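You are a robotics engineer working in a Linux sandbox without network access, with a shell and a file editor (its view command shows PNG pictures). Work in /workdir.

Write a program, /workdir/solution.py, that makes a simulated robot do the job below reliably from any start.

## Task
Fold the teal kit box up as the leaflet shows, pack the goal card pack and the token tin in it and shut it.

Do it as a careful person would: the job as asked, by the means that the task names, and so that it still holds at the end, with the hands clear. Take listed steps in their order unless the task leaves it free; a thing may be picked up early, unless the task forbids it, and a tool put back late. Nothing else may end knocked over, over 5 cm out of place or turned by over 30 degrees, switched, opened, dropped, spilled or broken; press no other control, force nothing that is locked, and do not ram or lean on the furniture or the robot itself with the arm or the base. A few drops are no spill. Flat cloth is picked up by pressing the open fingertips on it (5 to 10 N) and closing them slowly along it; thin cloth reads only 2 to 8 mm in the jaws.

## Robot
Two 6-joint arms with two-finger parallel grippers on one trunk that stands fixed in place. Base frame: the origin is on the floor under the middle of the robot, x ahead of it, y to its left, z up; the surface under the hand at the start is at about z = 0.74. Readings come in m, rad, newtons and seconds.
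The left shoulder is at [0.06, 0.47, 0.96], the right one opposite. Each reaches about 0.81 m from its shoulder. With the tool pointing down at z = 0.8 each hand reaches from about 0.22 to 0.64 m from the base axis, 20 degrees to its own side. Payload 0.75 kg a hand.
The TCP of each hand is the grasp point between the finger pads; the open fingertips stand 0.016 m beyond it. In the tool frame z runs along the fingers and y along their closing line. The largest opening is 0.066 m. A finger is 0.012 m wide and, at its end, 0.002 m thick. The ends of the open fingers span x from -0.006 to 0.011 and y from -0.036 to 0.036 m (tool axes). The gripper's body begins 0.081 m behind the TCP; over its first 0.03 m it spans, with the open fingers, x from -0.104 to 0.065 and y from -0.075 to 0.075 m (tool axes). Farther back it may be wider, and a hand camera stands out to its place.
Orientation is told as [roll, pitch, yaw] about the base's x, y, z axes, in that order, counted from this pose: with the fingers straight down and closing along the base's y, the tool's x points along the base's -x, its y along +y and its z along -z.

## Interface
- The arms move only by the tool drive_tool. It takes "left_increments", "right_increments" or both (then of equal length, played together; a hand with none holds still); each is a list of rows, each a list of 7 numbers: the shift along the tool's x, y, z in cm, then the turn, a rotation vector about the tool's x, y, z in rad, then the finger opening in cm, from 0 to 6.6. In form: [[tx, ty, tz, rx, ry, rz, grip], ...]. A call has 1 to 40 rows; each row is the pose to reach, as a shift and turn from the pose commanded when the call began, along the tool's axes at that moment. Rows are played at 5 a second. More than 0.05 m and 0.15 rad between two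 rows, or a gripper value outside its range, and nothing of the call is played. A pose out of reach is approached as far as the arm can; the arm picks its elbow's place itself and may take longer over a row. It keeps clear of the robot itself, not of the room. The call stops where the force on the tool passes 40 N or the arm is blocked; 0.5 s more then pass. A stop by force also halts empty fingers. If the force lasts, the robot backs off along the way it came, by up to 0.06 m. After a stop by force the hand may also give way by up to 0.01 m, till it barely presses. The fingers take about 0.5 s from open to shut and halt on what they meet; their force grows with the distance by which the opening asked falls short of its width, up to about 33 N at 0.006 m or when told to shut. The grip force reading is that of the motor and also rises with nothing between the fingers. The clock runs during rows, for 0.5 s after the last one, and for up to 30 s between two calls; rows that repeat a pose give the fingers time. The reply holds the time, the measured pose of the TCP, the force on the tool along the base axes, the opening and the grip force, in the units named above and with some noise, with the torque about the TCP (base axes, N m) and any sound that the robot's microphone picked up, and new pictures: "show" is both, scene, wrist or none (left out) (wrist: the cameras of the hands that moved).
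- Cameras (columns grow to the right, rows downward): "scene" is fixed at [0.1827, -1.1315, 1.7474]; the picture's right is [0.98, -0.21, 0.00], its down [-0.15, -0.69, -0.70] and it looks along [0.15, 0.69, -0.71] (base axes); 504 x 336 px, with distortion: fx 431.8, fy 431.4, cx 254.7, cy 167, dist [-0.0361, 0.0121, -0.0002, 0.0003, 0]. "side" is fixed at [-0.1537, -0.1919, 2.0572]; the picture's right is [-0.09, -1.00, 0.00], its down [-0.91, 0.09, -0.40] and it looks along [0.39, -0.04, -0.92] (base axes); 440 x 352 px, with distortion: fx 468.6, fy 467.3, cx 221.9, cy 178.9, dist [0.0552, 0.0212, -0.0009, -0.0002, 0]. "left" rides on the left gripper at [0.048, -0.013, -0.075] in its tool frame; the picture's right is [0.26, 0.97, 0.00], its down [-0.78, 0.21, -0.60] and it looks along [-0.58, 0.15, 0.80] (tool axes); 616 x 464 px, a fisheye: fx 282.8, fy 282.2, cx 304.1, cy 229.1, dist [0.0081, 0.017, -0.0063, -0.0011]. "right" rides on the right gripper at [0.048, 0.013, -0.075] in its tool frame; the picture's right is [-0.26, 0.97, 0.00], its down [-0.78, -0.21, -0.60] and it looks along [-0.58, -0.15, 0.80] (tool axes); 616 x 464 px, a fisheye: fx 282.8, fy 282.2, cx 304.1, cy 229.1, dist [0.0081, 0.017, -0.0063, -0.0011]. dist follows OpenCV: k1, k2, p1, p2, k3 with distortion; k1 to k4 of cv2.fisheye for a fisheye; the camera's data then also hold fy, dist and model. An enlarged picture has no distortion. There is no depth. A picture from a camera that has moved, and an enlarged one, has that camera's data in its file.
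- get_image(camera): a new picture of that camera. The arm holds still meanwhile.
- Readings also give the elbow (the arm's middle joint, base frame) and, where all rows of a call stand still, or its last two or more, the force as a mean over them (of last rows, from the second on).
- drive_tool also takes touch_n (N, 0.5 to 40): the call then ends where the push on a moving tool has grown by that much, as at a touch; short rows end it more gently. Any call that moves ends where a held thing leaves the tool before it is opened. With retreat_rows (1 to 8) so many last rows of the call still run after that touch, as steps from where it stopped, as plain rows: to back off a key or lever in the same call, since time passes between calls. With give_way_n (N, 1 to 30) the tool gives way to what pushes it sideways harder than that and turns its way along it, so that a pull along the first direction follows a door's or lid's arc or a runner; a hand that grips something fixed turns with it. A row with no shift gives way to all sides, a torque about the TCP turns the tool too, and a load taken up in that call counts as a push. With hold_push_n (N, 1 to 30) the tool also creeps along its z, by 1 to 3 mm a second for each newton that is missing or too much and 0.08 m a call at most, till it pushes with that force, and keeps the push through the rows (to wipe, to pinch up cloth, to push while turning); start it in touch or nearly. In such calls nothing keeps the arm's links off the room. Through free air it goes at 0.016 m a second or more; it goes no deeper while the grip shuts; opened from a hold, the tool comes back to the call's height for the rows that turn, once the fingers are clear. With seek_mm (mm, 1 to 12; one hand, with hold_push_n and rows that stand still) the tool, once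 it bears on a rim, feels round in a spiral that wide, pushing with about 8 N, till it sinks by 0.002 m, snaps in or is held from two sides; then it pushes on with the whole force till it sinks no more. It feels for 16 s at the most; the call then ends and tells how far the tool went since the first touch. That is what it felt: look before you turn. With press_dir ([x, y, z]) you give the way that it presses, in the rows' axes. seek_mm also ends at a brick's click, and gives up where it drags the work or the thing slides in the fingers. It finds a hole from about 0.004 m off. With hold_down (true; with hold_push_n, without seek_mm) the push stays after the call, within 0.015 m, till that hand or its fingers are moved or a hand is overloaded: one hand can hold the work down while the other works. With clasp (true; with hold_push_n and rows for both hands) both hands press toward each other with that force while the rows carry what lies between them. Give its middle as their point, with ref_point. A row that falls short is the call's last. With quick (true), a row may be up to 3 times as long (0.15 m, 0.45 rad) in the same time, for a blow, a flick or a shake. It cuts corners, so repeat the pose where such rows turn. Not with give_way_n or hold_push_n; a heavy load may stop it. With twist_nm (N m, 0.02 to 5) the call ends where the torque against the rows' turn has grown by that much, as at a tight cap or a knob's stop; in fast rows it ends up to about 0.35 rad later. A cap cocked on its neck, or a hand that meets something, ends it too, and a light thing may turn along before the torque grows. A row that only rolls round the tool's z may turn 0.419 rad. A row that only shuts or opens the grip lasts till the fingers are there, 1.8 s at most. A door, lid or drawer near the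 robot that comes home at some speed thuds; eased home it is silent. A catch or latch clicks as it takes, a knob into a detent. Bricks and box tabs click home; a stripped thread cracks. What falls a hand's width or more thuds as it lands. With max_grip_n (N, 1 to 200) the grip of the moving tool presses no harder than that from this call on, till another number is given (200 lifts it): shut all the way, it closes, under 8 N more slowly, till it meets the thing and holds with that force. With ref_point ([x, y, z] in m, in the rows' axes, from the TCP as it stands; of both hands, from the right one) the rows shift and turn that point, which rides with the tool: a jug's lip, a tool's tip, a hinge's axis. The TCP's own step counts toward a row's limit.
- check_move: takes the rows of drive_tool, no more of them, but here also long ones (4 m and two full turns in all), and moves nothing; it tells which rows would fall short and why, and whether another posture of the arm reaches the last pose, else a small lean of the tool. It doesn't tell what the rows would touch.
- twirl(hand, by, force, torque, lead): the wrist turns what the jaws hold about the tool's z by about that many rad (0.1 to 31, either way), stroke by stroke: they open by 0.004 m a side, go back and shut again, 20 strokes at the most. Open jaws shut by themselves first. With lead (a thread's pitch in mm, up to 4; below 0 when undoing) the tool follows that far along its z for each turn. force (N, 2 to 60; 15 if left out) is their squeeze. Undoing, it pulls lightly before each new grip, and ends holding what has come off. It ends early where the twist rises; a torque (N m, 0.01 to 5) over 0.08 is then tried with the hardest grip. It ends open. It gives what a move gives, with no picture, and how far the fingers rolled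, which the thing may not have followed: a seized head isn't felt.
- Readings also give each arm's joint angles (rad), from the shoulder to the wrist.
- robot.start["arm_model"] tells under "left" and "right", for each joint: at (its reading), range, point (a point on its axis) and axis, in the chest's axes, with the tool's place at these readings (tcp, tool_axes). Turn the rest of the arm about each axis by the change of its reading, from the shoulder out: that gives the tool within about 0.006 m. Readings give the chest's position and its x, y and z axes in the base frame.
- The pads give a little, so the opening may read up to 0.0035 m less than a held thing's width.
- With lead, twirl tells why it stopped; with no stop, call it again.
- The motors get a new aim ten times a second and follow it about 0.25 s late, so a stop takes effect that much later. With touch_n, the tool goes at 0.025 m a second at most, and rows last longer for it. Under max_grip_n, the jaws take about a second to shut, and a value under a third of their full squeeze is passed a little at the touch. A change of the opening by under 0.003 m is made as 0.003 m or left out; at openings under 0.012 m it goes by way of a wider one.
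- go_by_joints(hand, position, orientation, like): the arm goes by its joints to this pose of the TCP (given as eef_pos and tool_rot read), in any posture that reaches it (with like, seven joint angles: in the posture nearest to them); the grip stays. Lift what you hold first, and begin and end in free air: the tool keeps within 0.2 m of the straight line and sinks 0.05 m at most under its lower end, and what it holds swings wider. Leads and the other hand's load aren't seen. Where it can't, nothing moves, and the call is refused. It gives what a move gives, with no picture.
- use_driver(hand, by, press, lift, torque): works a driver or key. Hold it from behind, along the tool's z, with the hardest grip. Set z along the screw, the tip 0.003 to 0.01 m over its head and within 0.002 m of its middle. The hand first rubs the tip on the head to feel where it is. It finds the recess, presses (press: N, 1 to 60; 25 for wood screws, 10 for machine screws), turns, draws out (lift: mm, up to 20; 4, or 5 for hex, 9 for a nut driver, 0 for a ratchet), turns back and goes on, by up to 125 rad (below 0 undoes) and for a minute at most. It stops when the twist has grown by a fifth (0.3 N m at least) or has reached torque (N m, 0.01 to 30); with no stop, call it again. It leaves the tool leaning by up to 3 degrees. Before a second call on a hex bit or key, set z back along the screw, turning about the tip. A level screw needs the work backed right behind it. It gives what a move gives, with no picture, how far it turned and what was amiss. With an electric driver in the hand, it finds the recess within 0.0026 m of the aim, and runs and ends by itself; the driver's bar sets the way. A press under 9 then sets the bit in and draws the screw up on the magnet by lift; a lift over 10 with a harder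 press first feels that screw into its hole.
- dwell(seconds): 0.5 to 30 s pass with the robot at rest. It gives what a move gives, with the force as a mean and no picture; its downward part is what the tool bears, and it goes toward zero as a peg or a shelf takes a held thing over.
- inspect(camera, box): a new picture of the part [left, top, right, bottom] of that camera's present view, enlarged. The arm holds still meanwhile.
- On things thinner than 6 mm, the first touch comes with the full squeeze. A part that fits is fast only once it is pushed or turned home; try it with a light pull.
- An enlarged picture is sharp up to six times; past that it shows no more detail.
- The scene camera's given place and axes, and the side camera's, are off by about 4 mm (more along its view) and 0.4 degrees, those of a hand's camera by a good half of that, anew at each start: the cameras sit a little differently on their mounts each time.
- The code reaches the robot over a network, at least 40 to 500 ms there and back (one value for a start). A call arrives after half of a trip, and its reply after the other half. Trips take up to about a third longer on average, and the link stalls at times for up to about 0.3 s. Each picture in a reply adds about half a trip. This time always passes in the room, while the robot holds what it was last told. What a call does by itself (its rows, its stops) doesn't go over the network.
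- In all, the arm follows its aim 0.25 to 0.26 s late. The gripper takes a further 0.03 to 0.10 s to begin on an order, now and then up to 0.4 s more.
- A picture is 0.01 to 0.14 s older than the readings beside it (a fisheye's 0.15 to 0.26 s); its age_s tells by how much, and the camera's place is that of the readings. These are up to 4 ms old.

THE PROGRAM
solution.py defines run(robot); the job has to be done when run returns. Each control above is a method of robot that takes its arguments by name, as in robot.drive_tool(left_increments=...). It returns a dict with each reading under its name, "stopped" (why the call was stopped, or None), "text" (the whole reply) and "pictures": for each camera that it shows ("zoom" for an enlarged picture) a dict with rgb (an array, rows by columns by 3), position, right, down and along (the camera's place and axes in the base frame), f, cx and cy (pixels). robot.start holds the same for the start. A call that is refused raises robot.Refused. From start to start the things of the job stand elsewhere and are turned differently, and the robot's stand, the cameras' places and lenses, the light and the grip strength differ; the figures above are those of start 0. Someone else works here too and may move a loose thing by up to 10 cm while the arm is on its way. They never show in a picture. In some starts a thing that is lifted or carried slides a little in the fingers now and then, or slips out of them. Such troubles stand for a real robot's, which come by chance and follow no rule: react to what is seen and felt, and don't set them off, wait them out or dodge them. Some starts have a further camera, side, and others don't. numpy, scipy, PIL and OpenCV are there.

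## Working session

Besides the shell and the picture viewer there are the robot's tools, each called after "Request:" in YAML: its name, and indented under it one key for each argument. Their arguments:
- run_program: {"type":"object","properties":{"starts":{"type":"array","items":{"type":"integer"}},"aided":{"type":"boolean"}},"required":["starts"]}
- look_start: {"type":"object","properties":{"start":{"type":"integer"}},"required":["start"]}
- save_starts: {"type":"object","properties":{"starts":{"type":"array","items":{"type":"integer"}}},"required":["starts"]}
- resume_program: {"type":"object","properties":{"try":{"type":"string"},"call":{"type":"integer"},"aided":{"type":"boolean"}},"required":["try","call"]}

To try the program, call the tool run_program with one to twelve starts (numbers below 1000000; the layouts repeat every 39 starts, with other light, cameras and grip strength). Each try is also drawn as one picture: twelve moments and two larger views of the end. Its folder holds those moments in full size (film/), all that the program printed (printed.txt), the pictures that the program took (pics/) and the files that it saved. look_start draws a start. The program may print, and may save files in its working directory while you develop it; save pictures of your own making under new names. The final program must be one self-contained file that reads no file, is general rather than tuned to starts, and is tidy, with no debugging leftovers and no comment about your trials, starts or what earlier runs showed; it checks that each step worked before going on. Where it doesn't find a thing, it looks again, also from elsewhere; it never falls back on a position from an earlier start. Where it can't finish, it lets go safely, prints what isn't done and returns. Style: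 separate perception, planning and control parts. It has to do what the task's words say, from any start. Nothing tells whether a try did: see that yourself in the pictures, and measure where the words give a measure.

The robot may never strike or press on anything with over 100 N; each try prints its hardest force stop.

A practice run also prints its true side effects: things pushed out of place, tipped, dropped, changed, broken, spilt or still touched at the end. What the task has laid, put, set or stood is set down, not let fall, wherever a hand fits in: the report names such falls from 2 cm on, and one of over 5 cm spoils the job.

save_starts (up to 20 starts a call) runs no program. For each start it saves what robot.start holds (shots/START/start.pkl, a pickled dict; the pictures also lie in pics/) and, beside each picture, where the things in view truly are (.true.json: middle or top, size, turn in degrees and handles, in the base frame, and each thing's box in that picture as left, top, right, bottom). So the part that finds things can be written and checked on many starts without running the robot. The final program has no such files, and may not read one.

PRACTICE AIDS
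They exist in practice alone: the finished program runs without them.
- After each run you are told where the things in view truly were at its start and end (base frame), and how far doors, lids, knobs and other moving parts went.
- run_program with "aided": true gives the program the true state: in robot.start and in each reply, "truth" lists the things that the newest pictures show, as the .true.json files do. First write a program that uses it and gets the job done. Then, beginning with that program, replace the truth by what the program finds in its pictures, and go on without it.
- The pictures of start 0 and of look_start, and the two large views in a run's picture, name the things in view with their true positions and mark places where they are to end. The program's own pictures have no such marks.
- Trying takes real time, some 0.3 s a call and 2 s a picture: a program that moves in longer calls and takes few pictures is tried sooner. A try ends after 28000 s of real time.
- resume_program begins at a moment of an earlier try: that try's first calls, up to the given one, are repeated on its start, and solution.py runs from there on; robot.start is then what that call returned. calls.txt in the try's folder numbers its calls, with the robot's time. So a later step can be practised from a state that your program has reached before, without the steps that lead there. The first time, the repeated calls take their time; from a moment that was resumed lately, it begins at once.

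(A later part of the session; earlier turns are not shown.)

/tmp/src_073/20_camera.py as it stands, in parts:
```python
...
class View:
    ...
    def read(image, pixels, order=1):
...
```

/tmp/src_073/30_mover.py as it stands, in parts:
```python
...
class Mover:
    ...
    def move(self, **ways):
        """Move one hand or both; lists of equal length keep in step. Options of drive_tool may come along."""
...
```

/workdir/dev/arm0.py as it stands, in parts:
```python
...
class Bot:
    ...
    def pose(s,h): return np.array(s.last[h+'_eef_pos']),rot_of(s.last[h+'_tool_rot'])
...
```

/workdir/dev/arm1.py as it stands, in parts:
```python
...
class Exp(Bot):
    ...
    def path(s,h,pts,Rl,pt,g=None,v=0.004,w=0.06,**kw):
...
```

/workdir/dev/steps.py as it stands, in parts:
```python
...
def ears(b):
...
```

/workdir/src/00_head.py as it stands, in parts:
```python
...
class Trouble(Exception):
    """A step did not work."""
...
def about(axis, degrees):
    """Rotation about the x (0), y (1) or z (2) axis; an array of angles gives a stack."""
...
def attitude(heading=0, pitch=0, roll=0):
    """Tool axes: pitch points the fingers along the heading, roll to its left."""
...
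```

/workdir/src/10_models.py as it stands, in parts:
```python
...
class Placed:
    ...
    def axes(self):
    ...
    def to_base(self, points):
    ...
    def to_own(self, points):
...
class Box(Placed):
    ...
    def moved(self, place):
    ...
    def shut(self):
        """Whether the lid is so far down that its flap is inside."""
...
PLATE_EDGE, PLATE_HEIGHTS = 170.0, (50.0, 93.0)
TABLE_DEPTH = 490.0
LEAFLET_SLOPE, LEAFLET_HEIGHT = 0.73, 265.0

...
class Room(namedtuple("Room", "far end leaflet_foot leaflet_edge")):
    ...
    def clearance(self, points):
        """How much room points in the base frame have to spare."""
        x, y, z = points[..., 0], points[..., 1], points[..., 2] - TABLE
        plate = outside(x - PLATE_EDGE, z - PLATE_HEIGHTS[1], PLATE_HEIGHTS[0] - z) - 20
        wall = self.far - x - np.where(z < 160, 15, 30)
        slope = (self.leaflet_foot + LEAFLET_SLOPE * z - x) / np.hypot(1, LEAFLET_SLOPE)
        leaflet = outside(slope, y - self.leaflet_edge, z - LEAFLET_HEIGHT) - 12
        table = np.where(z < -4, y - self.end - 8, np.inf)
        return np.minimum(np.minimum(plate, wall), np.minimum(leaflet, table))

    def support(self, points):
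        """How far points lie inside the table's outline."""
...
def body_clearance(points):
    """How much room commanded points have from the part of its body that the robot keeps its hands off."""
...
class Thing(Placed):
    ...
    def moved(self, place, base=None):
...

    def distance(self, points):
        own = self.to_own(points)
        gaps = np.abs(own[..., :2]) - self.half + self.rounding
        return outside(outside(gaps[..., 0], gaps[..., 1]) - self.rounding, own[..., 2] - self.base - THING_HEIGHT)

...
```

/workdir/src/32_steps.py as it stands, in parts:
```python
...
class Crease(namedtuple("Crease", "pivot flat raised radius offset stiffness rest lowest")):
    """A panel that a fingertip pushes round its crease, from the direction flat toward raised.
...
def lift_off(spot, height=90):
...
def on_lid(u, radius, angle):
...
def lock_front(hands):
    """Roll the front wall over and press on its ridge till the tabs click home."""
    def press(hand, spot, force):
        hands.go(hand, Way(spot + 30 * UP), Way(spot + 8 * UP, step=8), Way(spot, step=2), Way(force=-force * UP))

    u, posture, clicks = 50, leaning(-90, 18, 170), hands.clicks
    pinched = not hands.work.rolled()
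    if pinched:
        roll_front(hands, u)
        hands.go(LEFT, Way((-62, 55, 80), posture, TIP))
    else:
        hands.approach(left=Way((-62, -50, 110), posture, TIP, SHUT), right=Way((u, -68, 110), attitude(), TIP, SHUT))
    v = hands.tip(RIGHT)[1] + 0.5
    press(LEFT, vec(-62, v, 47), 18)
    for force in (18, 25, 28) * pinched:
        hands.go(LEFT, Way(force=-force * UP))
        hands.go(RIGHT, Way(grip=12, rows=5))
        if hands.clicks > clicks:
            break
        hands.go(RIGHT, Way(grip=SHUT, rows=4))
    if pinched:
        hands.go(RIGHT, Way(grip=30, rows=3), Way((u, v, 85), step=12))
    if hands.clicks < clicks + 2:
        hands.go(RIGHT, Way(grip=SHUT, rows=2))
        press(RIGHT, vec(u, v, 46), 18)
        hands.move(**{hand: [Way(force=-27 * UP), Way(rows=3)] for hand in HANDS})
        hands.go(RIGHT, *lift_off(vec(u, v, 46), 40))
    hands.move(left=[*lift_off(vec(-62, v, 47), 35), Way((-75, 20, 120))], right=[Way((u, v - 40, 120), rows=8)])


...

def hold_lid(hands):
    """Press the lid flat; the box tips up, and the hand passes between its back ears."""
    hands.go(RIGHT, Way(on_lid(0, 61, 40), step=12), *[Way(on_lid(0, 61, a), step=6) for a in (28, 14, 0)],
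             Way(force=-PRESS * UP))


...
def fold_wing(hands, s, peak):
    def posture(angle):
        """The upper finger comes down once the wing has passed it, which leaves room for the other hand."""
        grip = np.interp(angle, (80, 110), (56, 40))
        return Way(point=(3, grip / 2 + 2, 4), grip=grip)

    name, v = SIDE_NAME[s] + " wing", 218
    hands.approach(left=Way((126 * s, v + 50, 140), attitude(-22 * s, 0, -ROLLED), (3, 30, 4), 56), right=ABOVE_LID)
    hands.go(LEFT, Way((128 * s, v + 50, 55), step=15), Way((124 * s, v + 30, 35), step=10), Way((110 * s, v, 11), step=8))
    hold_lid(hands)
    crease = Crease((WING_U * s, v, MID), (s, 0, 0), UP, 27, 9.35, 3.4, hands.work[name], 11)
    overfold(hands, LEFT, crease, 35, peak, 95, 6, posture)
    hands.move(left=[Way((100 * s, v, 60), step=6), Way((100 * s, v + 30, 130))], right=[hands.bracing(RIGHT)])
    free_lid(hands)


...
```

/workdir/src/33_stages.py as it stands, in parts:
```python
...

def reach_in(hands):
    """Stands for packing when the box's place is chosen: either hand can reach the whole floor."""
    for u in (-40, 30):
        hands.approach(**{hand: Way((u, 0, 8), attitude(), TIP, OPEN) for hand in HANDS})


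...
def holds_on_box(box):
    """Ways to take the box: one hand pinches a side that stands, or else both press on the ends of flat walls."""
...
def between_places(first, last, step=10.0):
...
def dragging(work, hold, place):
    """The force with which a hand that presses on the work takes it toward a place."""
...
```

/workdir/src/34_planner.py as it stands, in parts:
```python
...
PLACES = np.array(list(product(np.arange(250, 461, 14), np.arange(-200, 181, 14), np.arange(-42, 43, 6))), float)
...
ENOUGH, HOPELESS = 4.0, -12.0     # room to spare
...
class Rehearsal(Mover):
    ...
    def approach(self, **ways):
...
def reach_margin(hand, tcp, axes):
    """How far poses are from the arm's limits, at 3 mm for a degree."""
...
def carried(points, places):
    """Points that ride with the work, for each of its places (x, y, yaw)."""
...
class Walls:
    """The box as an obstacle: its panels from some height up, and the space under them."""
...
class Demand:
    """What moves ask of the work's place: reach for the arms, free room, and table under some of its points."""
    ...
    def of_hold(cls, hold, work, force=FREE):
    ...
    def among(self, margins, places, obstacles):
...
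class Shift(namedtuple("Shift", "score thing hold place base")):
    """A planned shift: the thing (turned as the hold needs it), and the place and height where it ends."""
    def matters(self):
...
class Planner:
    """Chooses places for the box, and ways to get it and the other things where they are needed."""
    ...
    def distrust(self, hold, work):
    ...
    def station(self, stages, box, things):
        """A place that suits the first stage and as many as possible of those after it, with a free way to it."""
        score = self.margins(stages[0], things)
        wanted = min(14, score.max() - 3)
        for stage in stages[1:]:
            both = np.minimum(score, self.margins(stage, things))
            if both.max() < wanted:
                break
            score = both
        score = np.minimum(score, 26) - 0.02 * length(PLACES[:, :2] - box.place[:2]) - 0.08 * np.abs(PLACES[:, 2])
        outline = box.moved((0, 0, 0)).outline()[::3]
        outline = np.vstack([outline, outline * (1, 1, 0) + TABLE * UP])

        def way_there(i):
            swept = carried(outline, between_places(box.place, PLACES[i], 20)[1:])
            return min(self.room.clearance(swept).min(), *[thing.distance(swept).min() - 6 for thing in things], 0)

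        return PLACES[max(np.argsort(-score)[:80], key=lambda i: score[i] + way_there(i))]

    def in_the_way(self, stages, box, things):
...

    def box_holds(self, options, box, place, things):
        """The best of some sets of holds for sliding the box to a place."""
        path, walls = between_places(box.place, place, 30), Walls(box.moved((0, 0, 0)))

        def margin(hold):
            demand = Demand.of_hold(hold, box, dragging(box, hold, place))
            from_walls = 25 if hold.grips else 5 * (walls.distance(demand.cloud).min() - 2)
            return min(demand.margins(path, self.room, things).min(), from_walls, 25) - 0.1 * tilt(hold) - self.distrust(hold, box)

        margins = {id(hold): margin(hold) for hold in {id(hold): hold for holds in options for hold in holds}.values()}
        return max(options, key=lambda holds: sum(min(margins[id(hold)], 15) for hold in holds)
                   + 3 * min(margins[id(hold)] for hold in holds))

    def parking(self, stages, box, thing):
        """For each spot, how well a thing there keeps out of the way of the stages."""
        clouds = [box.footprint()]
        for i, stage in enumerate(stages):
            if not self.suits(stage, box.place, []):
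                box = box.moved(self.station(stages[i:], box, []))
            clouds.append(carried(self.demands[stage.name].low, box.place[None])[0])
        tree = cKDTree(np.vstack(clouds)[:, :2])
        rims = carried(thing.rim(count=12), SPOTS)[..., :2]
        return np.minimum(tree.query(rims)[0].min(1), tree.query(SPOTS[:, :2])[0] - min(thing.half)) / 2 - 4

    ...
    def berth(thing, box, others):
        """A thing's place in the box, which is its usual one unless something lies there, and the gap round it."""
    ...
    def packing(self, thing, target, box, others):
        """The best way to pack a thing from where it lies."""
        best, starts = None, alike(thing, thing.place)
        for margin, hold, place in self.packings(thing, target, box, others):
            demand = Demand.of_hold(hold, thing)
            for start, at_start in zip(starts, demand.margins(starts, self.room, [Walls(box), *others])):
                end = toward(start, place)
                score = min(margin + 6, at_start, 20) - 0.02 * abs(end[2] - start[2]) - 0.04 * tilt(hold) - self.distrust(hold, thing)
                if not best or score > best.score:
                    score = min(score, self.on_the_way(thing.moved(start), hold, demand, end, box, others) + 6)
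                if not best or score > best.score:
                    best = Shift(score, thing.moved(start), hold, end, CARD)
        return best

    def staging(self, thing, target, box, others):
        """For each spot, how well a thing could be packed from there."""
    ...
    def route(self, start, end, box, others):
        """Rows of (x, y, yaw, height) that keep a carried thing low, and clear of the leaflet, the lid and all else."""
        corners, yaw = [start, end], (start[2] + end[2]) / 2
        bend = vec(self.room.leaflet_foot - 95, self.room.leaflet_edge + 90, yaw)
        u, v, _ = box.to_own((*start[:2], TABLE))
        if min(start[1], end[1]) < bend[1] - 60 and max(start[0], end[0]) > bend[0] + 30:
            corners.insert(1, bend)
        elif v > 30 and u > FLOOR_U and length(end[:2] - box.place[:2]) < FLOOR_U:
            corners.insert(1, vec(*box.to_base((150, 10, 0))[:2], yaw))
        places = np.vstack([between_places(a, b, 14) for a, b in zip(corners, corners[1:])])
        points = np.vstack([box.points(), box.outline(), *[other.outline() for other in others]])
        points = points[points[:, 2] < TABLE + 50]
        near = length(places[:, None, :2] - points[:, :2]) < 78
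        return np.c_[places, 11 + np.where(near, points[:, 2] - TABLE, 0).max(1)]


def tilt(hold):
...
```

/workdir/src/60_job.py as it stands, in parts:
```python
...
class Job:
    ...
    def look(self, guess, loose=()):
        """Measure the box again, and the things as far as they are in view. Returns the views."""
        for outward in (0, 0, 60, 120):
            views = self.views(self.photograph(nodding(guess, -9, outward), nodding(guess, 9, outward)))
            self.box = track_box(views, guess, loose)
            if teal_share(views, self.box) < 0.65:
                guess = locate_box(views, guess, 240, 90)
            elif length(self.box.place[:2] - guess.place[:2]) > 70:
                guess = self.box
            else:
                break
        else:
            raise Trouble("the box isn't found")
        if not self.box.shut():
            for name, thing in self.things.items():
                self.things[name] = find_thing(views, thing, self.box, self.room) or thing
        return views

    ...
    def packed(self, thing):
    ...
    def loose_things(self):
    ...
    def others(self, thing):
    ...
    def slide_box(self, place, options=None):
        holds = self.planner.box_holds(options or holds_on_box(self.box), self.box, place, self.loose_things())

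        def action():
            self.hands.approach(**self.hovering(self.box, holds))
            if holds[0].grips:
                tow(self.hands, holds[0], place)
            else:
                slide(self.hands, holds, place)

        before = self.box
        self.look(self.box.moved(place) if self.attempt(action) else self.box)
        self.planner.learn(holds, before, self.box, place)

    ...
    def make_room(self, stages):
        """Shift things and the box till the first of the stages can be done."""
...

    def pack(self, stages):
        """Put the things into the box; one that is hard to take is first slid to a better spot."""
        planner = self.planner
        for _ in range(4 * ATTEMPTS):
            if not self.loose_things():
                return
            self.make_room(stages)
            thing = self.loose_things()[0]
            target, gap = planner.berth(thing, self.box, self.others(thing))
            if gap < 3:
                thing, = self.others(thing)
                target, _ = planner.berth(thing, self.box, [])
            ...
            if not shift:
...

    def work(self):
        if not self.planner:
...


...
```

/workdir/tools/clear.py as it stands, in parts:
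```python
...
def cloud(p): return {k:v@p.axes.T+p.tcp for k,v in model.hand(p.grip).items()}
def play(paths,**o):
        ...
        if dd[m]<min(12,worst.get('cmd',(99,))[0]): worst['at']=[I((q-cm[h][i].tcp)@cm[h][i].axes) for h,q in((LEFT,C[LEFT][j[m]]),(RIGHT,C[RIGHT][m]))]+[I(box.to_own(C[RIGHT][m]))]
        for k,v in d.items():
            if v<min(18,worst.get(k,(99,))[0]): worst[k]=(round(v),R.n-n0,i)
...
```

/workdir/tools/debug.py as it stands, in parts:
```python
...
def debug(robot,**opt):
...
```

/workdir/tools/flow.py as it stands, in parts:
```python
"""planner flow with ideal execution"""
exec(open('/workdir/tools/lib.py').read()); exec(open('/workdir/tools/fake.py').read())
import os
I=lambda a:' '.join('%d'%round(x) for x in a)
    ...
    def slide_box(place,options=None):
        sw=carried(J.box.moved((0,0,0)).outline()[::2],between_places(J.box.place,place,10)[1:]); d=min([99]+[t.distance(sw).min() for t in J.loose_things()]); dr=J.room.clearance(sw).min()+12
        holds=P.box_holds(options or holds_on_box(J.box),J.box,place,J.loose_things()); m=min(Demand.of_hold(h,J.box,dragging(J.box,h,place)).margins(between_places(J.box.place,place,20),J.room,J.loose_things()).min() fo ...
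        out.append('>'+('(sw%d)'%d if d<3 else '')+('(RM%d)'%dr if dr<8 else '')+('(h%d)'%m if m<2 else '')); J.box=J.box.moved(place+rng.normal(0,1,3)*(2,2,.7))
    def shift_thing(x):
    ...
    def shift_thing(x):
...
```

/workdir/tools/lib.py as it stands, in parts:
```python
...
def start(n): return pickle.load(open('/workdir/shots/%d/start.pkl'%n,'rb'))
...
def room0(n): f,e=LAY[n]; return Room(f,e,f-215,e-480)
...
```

```bash
cd /workdir && python3 - <<'E'
import sys; sys.path.insert(0,'/workdir/tools'); from sub import sub
sub('src/33_stages.py','''    """Stands for packing when the box's place is chosen: either hand can reach the whole floor."""
    for u in (-40, 30):
        hands.approach(**{hand: Way((u, 0, 8), attitude(), TIP, OPEN) for hand in HANDS})
''','''    """Stands for packing when the box's place is chosen: both hands reach the floor, and one can pass the lid."""
    for u in (-38, 27):
        hands.approach(**{hand: Way((u, 0, 8), attitude(), TIP, OPEN) for hand in HANDS})
    for v in (20, 150):
        hands.approach(left=Way((PASSING, v, 60), attitude(-90), TIP, OPEN))
''')
sub('src/33_stages.py','''def reach_in(hands):''','''PASSING = 172.0     # how far from the box's middle a hand passes the raised lid


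def reach_in(hands):''')
P='src/34_planner.py'
sub(P,'''            corners.insert(1, vec(*box.to_base((150, 10, 0))[:2], yaw))
''','''            corners[1:1] = [vec(*box.to_base((PASSING, at, 0))[:2], start[2]) for at in (max(v - 30, 20), 20)]
''')
sub(P,'hold, demand, end, box, others) + 6)','hold, demand, end, box, others))')
sub(P,'''                if not best or score > best.score:
                    best = Shift(score, thing.moved(start), hold, end, CARD)''','''                if score > (best.score if best else HOPELESS):
                    best = Shift(score, thing.moved(start), hold, end, CARD)''')
sub(P,'''                if not best or score > best.score:
                    score = min(score, self.on''','''                if score > (best.score if best else HOPELESS):
                    score = min(score, self.on''')
sub('tools/flow.py',"        out.append('>'+","""        if os.environ.get('H') and m<0:
            for h in holds:
                D=Demand.of_hold(h,J.box,dragging(J.box,h,place)); pa=between_places(J.box.place,place,30); tn=about(2,pa[:,2])[:,None]
                print(' ',I(J.box.place),'>',I(place),h.hand,I(h.way.at),h.way.axes[:,2].round(1),'reach',I(np.min([reach_margin(k,carried(t,pa),tn@a).min(1) for k,(t,a) in D.poses.items()],0)),'| body',I(body_clearance(carried(D.commanded,pa)).min(1)),'| room',I(J.room.clearance(carried(D.cloud,pa)).min(1)),'| th',I(D.among(np.full(len(pa),50.),pa,J.loose_things())))
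        out.append('>'+""")
E
(H=1 python3 tools/flow.py 4 9 12 1 14 > /tmp/a.txt & H=1 python3 tools/flow.py 16 19 5 8 >/tmp/b.txt; wait; cat /tmp/a.txt /tmp/b.txt | cut -c1-230)
```

```text
  306 -4 -5 > 432 10 6 left -84 0 18 [-0.  -0.3 -0.9] reach 44 48 53 57 63 69 | body -15 -9 13 37 60 84 | room -20 -14 8 32 55 79 | th 50 50 50 50 50 50
  417 36 0 > 306 -4 -6 left 84 0 18 [ 0.  -0.3 -0.9] reach 22 32 39 45 50 | body 242 214 187 160 132 | room -7 19 46 72 99 | th 35 50 50 50 50
4 [tlp 56 12][grg 32 -36]> 0> 1> 2> 3>(h-16) 4> 5> 6>(h-6) 7>>> 8:m3> 9> 10 11> 12 pack>[grg][tlpm-10 46 -4][trg] 14 9s
  403 111 0 > 306 52 -6 left 84 0 18 [ 0.  0. -1.] reach 35 40 44 47 48 | body 227 203 178 153 129 | room 3 27 51 75 74 | th -7 17 43 50 50
9 [tlp 54 12][glp 54 -4]> 0:m5> 1> 2> 3:m1> 4> 5> 6:m5>(h-7) 7:m6>>> 8:m-13> 9:m5> 10 11> 12 pack>[glpm1 46 6][glg][tlp 46 24][tlg] 14 12s
12 > 0 1> 2 3 4> 5> 6> 7>> 8> 9> 10 11 12 pack>[glg 54 18][glg][trg]>[grg 40 -18] 14 13s
  303 54 -18 > 390 66 18 left 84 0 18 [ 0.  0. -1.] reach 43 40 38 35 | body 122 155 184 209 | room 117 128 99 73 | th 50 48 15 -7
1 > 0> 1>(h-7) 2 3> 4 5> 6> 7>>> 8> 9:m7> 10 11 12 pack>[grp 50 -12][grg][tlg] 14 8s
  290 -21 -39 > 334 94 6 left 72 93 2 [ 0.  -0.4 -0.9] reach 23 48 66 82 64 46 | body 167 158 147 136 125 110 | room 98 108 113 121 135 126 | th 50 50 50 50 50 50
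  290 -21 -39 > 334 94 6 right 72 -93 2 [-0.3  0.3 -0.9] reach 17 42 69 69 43 2 | body 49 79 107 135 163 186 | room 28 42 12 -8 22 37 | th 50 50 50 50 50 50
  373 93 -16 > 320 -46 -18 left 84 0 18 [-0.  -0.3 -0.9] reach 51 45 38 29 16 -1 | body 201 191 180 170 159 149 | room 70 81 91 95 69 43 | th 22 24 29 46 50 50
14 [tlp 60 14]>(h-11) 0> 1> 2 3:m7> 4 5> 6> 7>>> 8:m4>(h0) 9> 10 11 12 pack>[glp 50 12][glg][tlpm0 52 14][tlg] 14 12s
16 [glp 52 -6][tlp 54 8]> 0> 1> 2>(RM7) 3:m0> 4> 5> 6:m-1> 7>>> 8:m-6> 9> 10 11> 12 pack>[glpm0 30 -12][grg][tlpm1 46 20][tlg] 14 14s
  305 137 -19 > 376 38 18 left 84 0 18 [ 0.  -0.3 -0.9] reach 88 83 79 74 70 65 | body 134 146 159 169 177 184 | room 129 126 118 110 102 96 | th 50 44 29 14 0 -5
  378 50 11 > 320 24 -6 left 84 0 18 [ 0.  0. -1.] reach 27 27 27 26 | body 198 181 164 143 | room 78 81 78 87 | th -7 0 23 49
  321 25 -7 > 376 94 -18 right 84 0 18 [-0.   0.3 -0.9] reach 51 37 21 -4 | body 139 154 169 184 | room 54 54 59 70 | th 50 32 9 -5
  378 94 -19 > 378 94 -19 left 84 0 18 [ 0.  0. -1.] reach 30 30 | body 197 197 | room 80 80 | th -7 -7
  376 90 -20 > 306 -18 -18 right 84 0 18 [-0.   0.3 -0.9] reach 4 28 40 45 51 57 | body 182 169 155 142 128 115 | room 68 62 62 66 52 45 | th -5 18 44 50 50 50
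19 > 0:m7> 1>(h-4) 2:m5 3:m5> 4> 5> 6:m2>(h-7) 7>(h-4)>(h-7)> 8:m5>(h-4) 9> 10 11 12 pack>[glp 50 12][glg][tlg 50 24][tlg] 14 14s
  293 110 -24 > 418 66 12 left 84 0 18 [ 0.  -0.3 -0.9] reach 80 75 69 64 57 51 | body 123 146 170 193 213 232 | room 94 70 49 30 11 -8 | th 50 50 50 50 50 50
  417 64 13 > 292 10 -6 left 84 0 18 [ 0.  -0.3 -0.9] reach 51 55 57 59 60 61 | body 230 209 187 165 142 118 | room -6 15 37 60 81 103 | th 50 50 50 50 50 50
  295 11 -7 > 446 10 6 left -84 0 18 [-0.  -0.3 -0.9] reach 39 43 48 54 60 66 71 | body -21 -12 4 27 50 74 98 | room -26 -17 -1 22 45 69 93 | th 50 50 50 50 50 50 50
  431 51 0 > 306 38 -6 left -84 0 18 [-0.  -0.3 -0.9] reach 62 56 50 44 38 33 | body 87 63 39 16 -8 -16 | room 82 58 34 11 -13 -21 | th 50 50 50 50 50 50
5 [trgm0 30 -30][grgm2 30 -40]> 0> 1>(h-7) 2>(h-6) 3:m5>(h-20) 4> 5> 6>(h-16) 7>>> 8:m-3> 9> 10 11> 12 pack>[grg][trg] 14 6s
  309 12 -6 > 418 10 6 left 84 0 18 [ 0.  -0.3 -0.9] reach 56 48 40 30 18 | body 135 162 187 212 237 | room 91 67 43 17 -8 | th 50 50 50 36 27
8 [tlg 48 10][tlp 54 10][grg 30 -36]> 0> 1> 2> 3:m1>(h-8) 4:m6> 5> 6> 7>>> 8:m-3> 9> 10 11> 12 pack>[grg][tlp 46 24][tlg] 14 11s
```

```bash
cd /workdir && python3 - <<'E'
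import sys; sys.path.insert(0,'/workdir/tools'); from sub import sub
P='src/34_planner.py'
s=open(P).read(); a=s.index('    def box_holds('); b=s.index('    def parking(')
s=s[:a]+'''    def box_move(self, options, box, place, things):
        """The best of some sets of holds for sliding the box to a place, and how far they should take it."""
        walls, holds = Walls(box.moved((0, 0, 0))), {id(hold): hold for holds in options for hold in holds}

        def margin(hold, end):
            demand = Demand.of_hold(hold, box, dragging(box, hold, end))
            from_walls = 15 if hold.grips else 5 * (walls.distance(demand.cloud).min() - 2)
            least = demand.margins(between_places(box.place, end, 30), self.room, things).min()
            return min(least, from_walls, 15) - 0.05 * tilt(hold) - self.distrust(hold, box)

        moves = []
        for end, detour in ((place, 0), (box.place + 0.55 * (place - box.place), 5)):
            margins = {key: margin(hold, end) for key, hold in holds.items()}
            for option in options:
                scores = [margins[id(hold)] for hold in option]
                moves.append((0.8 * min(scores) + 0.2 * max(scores) - detour, option, end))
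            if max(move[0] for move in moves) > 0:
                break
        return max(moves, key=lambda move: move[0])[1:]

'''+s[b:]
open(P,'w').write(s)
sub('src/60_job.py','holds = self.planner.box_holds(options or','holds, place = self.planner.box_move(options or')
sub('src/60_job.py','''        for outward in (0, 0, 60, 120):
''','''        before, riding = self.box, [thing for thing in self.things.values() if self.packed(thing)]
        for outward in (0, 0, 60, 120):
''')
sub('src/60_job.py','''        if not self.box.shut():
            for name''','''        self.things.update({thing.name: thing.riding(before, self.box) for thing in riding})
        if not self.box.shut():
            for name''')
sub('src/10_models.py','''    def distance(self, points):
        own = self''','''    def riding(self, before, after):
        """The thing after the box that it lies in has moved."""
        return self.moved((*after.to_base(before.to_own(self.origin))[:2], self.place[2] + after.place[2] - before.place[2]))

    def distance(self, points):
        own = self''')
s=open('tools/flow.py').read()
a=s.index("        sw=carried"); b=s.index("        holds=P.box_holds"); c=s.index("; m=min(Demand")
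s=s[:a]+"        holds,place=P.box_move(options or holds_on_box(J.box),J.box,place,J.loose_things())\n"+s[a:b]+"        "+s[c+2:]
s=s.replace("J.box=J.box.moved(place+rng.normal(0,1,3)*(2,2,.7))","b=J.box.moved(place+rng.normal(0,1,3)*(2,2,.7)); J.things.update({t.name:t.riding(J.box,b) for t in J.things.values() if J.packed(t)}); J.box=b")
open('tools/flow.py','w').write(s)
E
cat > tools/bind.py <<'E'
"""bind.py START STAGE: best place without things and what binds there"""
exec(open('/workdir/tools/lib.py').read())
I=lambda a:' '.join('%d'%round(x) for x in a)
def bind(D,room,p):
    p=np.array([p],float); tn=about(2,p[:,2])[:,None]; o=['%s reach %d'%(k[0],reach_margin(k,carried(t,p),tn@a).min()) for k,(t,a) in D.poses.items()]
    o.append('sup %d'%room.support(carried(D.supports,p)).min())
    c=body_clearance(carried(D.commanded,p))[0]; o.append('body %d (%s)'%(c.min(),I(D.commanded[c.argmin()]-(0,0,TABLE))))
    X=carried(D.cloud,p)[0]; c=room.clearance(X)
    for n,k in(('plate',X[:,0]<270),('far',X[:,0]>=270)):
        i=np.where(k,c,999).argmin(); o.append('%s %d (%s)@(%s)'%(n,c[i],I(D.cloud[i]-(0,0,TABLE)),I(X[i]-(0,0,TABLE))))
    return ' '.join(o)
if __name__=='__main__':
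  for n in map(int,sys.argv[1].split(',')):
    room=room0(n); P=Planner(room)
    for i in map(int,sys.argv[2:]):
        st=STAGES[i]; m=P.maps[st.name]; p=PLACES[m.argmax()]; print(n,I(room),i,'m%d'%m.max(),I(p),bind(P.demands[st.name],room,p))
E
python3 tools/bind.py 9,16,5 8; python3 tools/clear.py 0 8 9 10 11 12 14
```

```text
9 595 345 380 -135 8 m-6 362 24 -24 l reach 63 r reach -2 sup 170 body -2 (-161 -82 96) plate 4 (-161 -82 115)@(182 15 115) far -6 (163 -183 87)@(437 -209 87)
16 595 335 380 -145 8 m-6 362 10 -24 l reach 64 r reach 0 sup 174 body -2 (-161 -82 96) plate 4 (-161 -82 115)@(182 1 115) far -6 (163 -183 87)@(437 -223 87)
5 590 285 375 -195 8 m0 362 94 -18 l reach 46 r reach 7 sup 34 body 0 (-161 -82 96) plate 5 (-161 -82 115)@(184 66 115) far 4 (163 -240 114)@(443 -184 114)
8 lock the front wall [390.  38. -18.] 69s {'hands': (6, 33, 4), 'cmd': (10, 34, 6), 'at': ['-14 74 -83', '64 18 -69', '-10 -84 221']}
9 turn in the near wing [ 432. -130.    0.] 40s {'l-table': (12, 12, 2), 'cmd': (8, 6, 2), 'at': ['-3 -27 16', '21 69 -83', '-39 179 90'], 'l-box': (9, 13, 0)}
10 turn in the far wing [ 334. -144.    6.] 36s {'l-table': (12, 12, 2), 'l-box': (9, 13, 0)}
11 turn in the flap [ 334. -144.    6.] 32s {}
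12 raise the back wall [ 334. -144.    6.] 34s {'l-box': (0, 2, 20), 'l-table': (15, 2, 30)}
14 shut the lid [306.  38.   0.] 48s {'l-box': (0, 2, 34)}
```

```bash
cd /workdir && python3 - <<'E'
import sys; sys.path.insert(0,'/workdir/tools'); from sub import sub
sub('src/32_steps.py','np.interp(angle, (80, 110), (56, 40))','np.interp(angle, (35, 70), (56, 38))')
sub('src/32_steps.py','''    hands.move(left=[*lift_off(vec(-62, v, 47), 35), Way((-75, 20, 120))], right=[Way((u, v - 40, 120), rows=8)])
''','''    hands.move(left=[Way(force=FREE)], right=[Way((u + 15, v - 45, 115))])
    hands.go(LEFT, Way((-64, v, 72), step=10), Way((-70, 70, 130)))
''')
sub('src/10_models.py','z - LEAFLET_HEIGHT) - 12','z - LEAFLET_HEIGHT) - 8')
sub('src/10_models.py','''TABLE_DEPTH = 490.0
''','''TABLE_DEPTH = 490.0
''')
sub('src/34_planner.py','''        return PLACES[max(np.argsort(-score)[:80], key=lambda i: score[i] + way_there(i))]
''','''        place = PLACES[max(np.argsort(-score)[:80], key=lambda i: score[i] + way_there(i))]
        around = place + np.array(list(product((0, -4, 4, -8, 8), (0, -4, 4, -8, 8), (0, -3, 3))))
        return around[np.minimum(self.demands[stages[0].name].margins(around, self.room, things), 10).argmax()]
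''')
E
python3 tools/clear.py 0 8 9 10;  bash tools/par.sh tools/flow.py
```

```text
8 lock the front wall [390.  38. -18.] 70s {'hands': (6, 33, 4), 'cmd': (13, 19, 14)}
9 turn in the near wing [ 432. -130.    0.] 39s {'l-table': (12, 13, 0), 'cmd': (6, 7, 2), 'at': ['0 -20 16', '15 75 -74', '-37 190 83'], 'l-box': (9, 13, 0)}
10 turn in the far wing [ 334. -144.    6.] 36s {'l-table': (12, 13, 0), 'l-box': (9, 13, 0)}
0 > 0> 1> 2 3:m6> 4 5> 6> 7>>> 8>> 9> 10 11 12 pack>[grg][tlg] 14 5s
1 > 0> 1>>>(h-7) 2:m7 3:m4> 4 5> 6>> 7>>> 8:m6> 9> 10 11 12 pack>[grp 52 -14][grg][tlg] 14 10s
2 > 0> 1> 2> 3> 4> 5> 6> 7>>> 8> 9> 10 11 12 pack>[grg][tlg] 14 6s
3 [glp 60 0]> 0> 1> 2 3> 4 5> 6> 7>>> 8> 9> 10 11 12 pack>[grp 46 -8][grg][tlg] 14 10s
4 [tlp 56 12][grg 32 -32]> 0> 1> 2> 3>> 4> 5> 6>> 7>>> 8> 9> 10 11> 12 pack>[grg][tlp 52 12][tlg] 14 10s
5 [trgm0 32 -34][grgm2 30 -44]> 0> 1>>>(h-2) 2:m5>> 3:m7>> 4> 5> 6>> 7>>> 8:m1> 9> 10 11> 12 pack>[grg][trg] 14 8s
6 > 0 1> 2 3> 4> 5> 6> 7>> 8> 9> 10 11 12 pack>[grp 54 -16][grg][tlg]> 14 10s
7 > 0 1> 2 3> 4> 5> 6> 7>> 8> 9> 10 11 12 pack>[grp 52 -14][grg][tlg]> 14 10s
8 [tlg 48 10][tlp 54 10][grg 32 -36]> 0> 1>>>(h-2) 2>> 3>> 4> 5> 6> 7>>> 8:m1> 9> 10 11> 12 pack>[grg][tlpm1 46 20][tlg] 14 12s
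9 [tlg 52 16][glp 54 -4]> 0:m7> 1> 2:m6> 3:m6> 4> 5[tlg 52 6]> 6:m5>(h0)> 7>>> 8:m-8> 9> 10 11> 12 pack>FAIL could not pack the box 15s
10 [grgm0 30 -34]> 0> 1>>>(h-4) 2>(h-3) 3> 4:m7 5> 6>> 7>>> 8:m4> 9> 10 11> 12 pack>[grg][tlg] 14 6s
11 > 0 1> 2 3> 4 5> 6> 7>> 8> 9> 10 11 12 pack>[grp 52 -14][grg][tlg] 14 8s
12 > 0 1> 2 3 4> 5> 6> 7>> 8> 9> 10 11 12 pack>[glg 54 18][glg][trg]> 14 11s
13 > 0> 1>>>(h-3) 2> 3> 4:m1> 5> 6> 7>> 8:m6> 9> 10 11 12 pack>[glg 50 12][glg][trg] 14 10s
14 [tlp 60 14]>(h-8) 0> 1> 2 3:m6> 4 5> 6> 7>>> 8>> 9> 10 11 12 pack>[glp 50 12][glg][tlpm0 50 12][tlg] 14 13s
15 [grg 36 -34][tlg 58 10]> 0> 1> 2> 3> 4 5> 6> 7>>> 8> 9> 10 11 12 pack>[grg][tlg 52 10][tlg] 14 11s
16 [glp 52 -8][tlg 44 -8][trg 32 -30]> 0> 1> 2> 3:m5> 4> 5> 6:m3>> 7>>> 8:m-3> 9> 10 11> 12 pack>[glp 46 8][glg][trg] 14 10s
17 > 0 1> 2 3> 4 5> 6 7>>> 8> 9> 10 11 12 pack>[grg][trp 56 -10][trg]> 14 10s
18 > 0 1> 2 3> 4 5> 6> 7>> 8> 9> 10 11 12 pack>[grp 56 -22][grg][trg]> 14 12s
19 > 0> 1>>(h-7) 2:m7 3:m7> 4> 5> 6:m5>> 7>>>(h-4)> 8:m7>> 9> 10 11 12 pack>[glp 50 12][glg][tlg 50 26][tlg] 14 15s
```

```bash
cd /workdir && python3 - <<'E'
import sys; sys.path.insert(0,'/workdir/tools'); from sub import sub
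P='src/32_steps.py'
sub(P,'''def hold_lid(hands):
    """Press the lid flat; the box tips up, and the hand passes between its back ears."""
    hands.go(RIGHT, Way(on_lid(0, 61, 40), step=12), *[Way(on_lid(0, 61, a), step=6) for a in (28, 14, 0)],''','''def hold_lid(hands, u=0):
    """Press the lid flat; the box tips up, and the hand passes between its back ears."""
    hands.go(RIGHT, Way(on_lid(u, 61, 40), step=12), *[Way(on_lid(u, 61, a), step=6) for a in (28, 14, 0)],''')
sub(P,'''step=8))
    hold_lid(hands)
    crease = Crease((WING_U''','''step=8))
    hold_lid(hands, 9 * (s < 0))
    crease = Crease((WING_U''')
sub(P,'np.interp(angle, (35, 70), (56, 38))','np.interp(angle, (60, 100), (56, 40))')
sub(P,'name, v = SIDE_NAME[s] + " wing", 218','name, v = SIDE_NAME[s] + " wing", 220')
sub('src/34_planner.py','(place - box.place), 5)):','(place - box.place), 12)):')
sub('src/34_planner.py','for move in moves) > 0:','for move in moves) > -8:')
P='src/60_job.py'
s=open(P).read(); a=s.index('    def pack('); b=s.index('    def work(')
s=s[:a]+'''    def toward_berth(self, thing):
        """The next shift that packing a thing needs: into the box, to a spot where it is easier to take, or of
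        what lies in its way in the box."""
        planner = self.planner
        target, gap = planner.berth(thing, self.box, self.others(thing))
        if gap < 3:
            thing, = self.others(thing)
            target, _ = planner.berth(thing, self.box, [])
        scene = target, self.box, self.others(thing)
        shift = planner.packing(thing, *scene)
        if not shift or shift.score < 0:
            nearer = planner.shift(thing, planner.staging(thing, *scene), *scene[1:])
            return nearer if nearer and nearer.matters() else shift
        return shift

    def pack(self, stages):
        for _ in range(5 * ATTEMPTS):
            if not self.loose_things():
                return
            self.make_room(stages)
            shift = next(filter(None, map(self.toward_berth, self.loose_things())), None)
            if not shift:
                break
            self.shift_thing(shift)
        raise Trouble("could not pack the box")

'''+s[b:]
open(P,'w').write(s)
sub('tools/clear.py',"        for k,v in d.items():","""        dd,j=cKDTree(A[LEFT]).query(A[RIGHT],distance_upper_bound=40); m=dd.argmin()
        if dd[m]<min(12,worst.get('hands',(99,))[0]): worst['tat']=[I((q-p.tcp)@p.axes)+'@'+I(box.to_own(p.tcp)) for p,q in(((full[h][i] if h in paths else H.pose[h]),q) for h,q in((LEFT,A[LEFT][j[m]]),(RIGHT,A[RIGHT][m])))]
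        for k,v in d.items():""")
E
python3 tools/clear.py 0 8 9 10; python3 tools/flow.py 9 1
```

```text
8 lock the front wall [390.  38. -18.] 70s {'hands': (6, 33, 4), 'cmd': (13, 19, 14), 'tat': ['15 75 -74@-66 -70 62', '65 18 -83@53 -67 70']}
9 turn in the near wing [362. -88. -12.] 37s {'l-table': (12, 12, 2), 'r-box': (12, 2, 14), 'l-box': (11, 13, 0)}
10 turn in the far wing [306. -88.   0.] 36s {'l-table': (12, 12, 2), 'l-box': (11, 13, 0)}
9 [tlp 54 10][glp 54 -4]> 0:m7> 1> 2> 3:m6> 4> 5> 6:m6>(h-5) 7>(sw1)>>(sw2) 8:m-8[tlgm-8 28 -18]> 9> 10 11> 12 pack>[glpm1 46 6][glg][trg] 14 10s
1 > 0> 1>(h-7) 2 3:m5> 4 5> 6>(h-1) 7>>> 8> 9> 10 11 12 pack>[grp 52 -14][grg][tlg] 14 9s
```

```bash
cd /workdir && cat > solution.py <<'E'
exec(open('/workdir/tools/debug.py').read())
def run(robot): debug(robot)
E
cp solution.py tools/stub.py; python3 -c "
exec(open('/workdir/tools/debug.py').read())
print('ok')"
```

```text
ok
```

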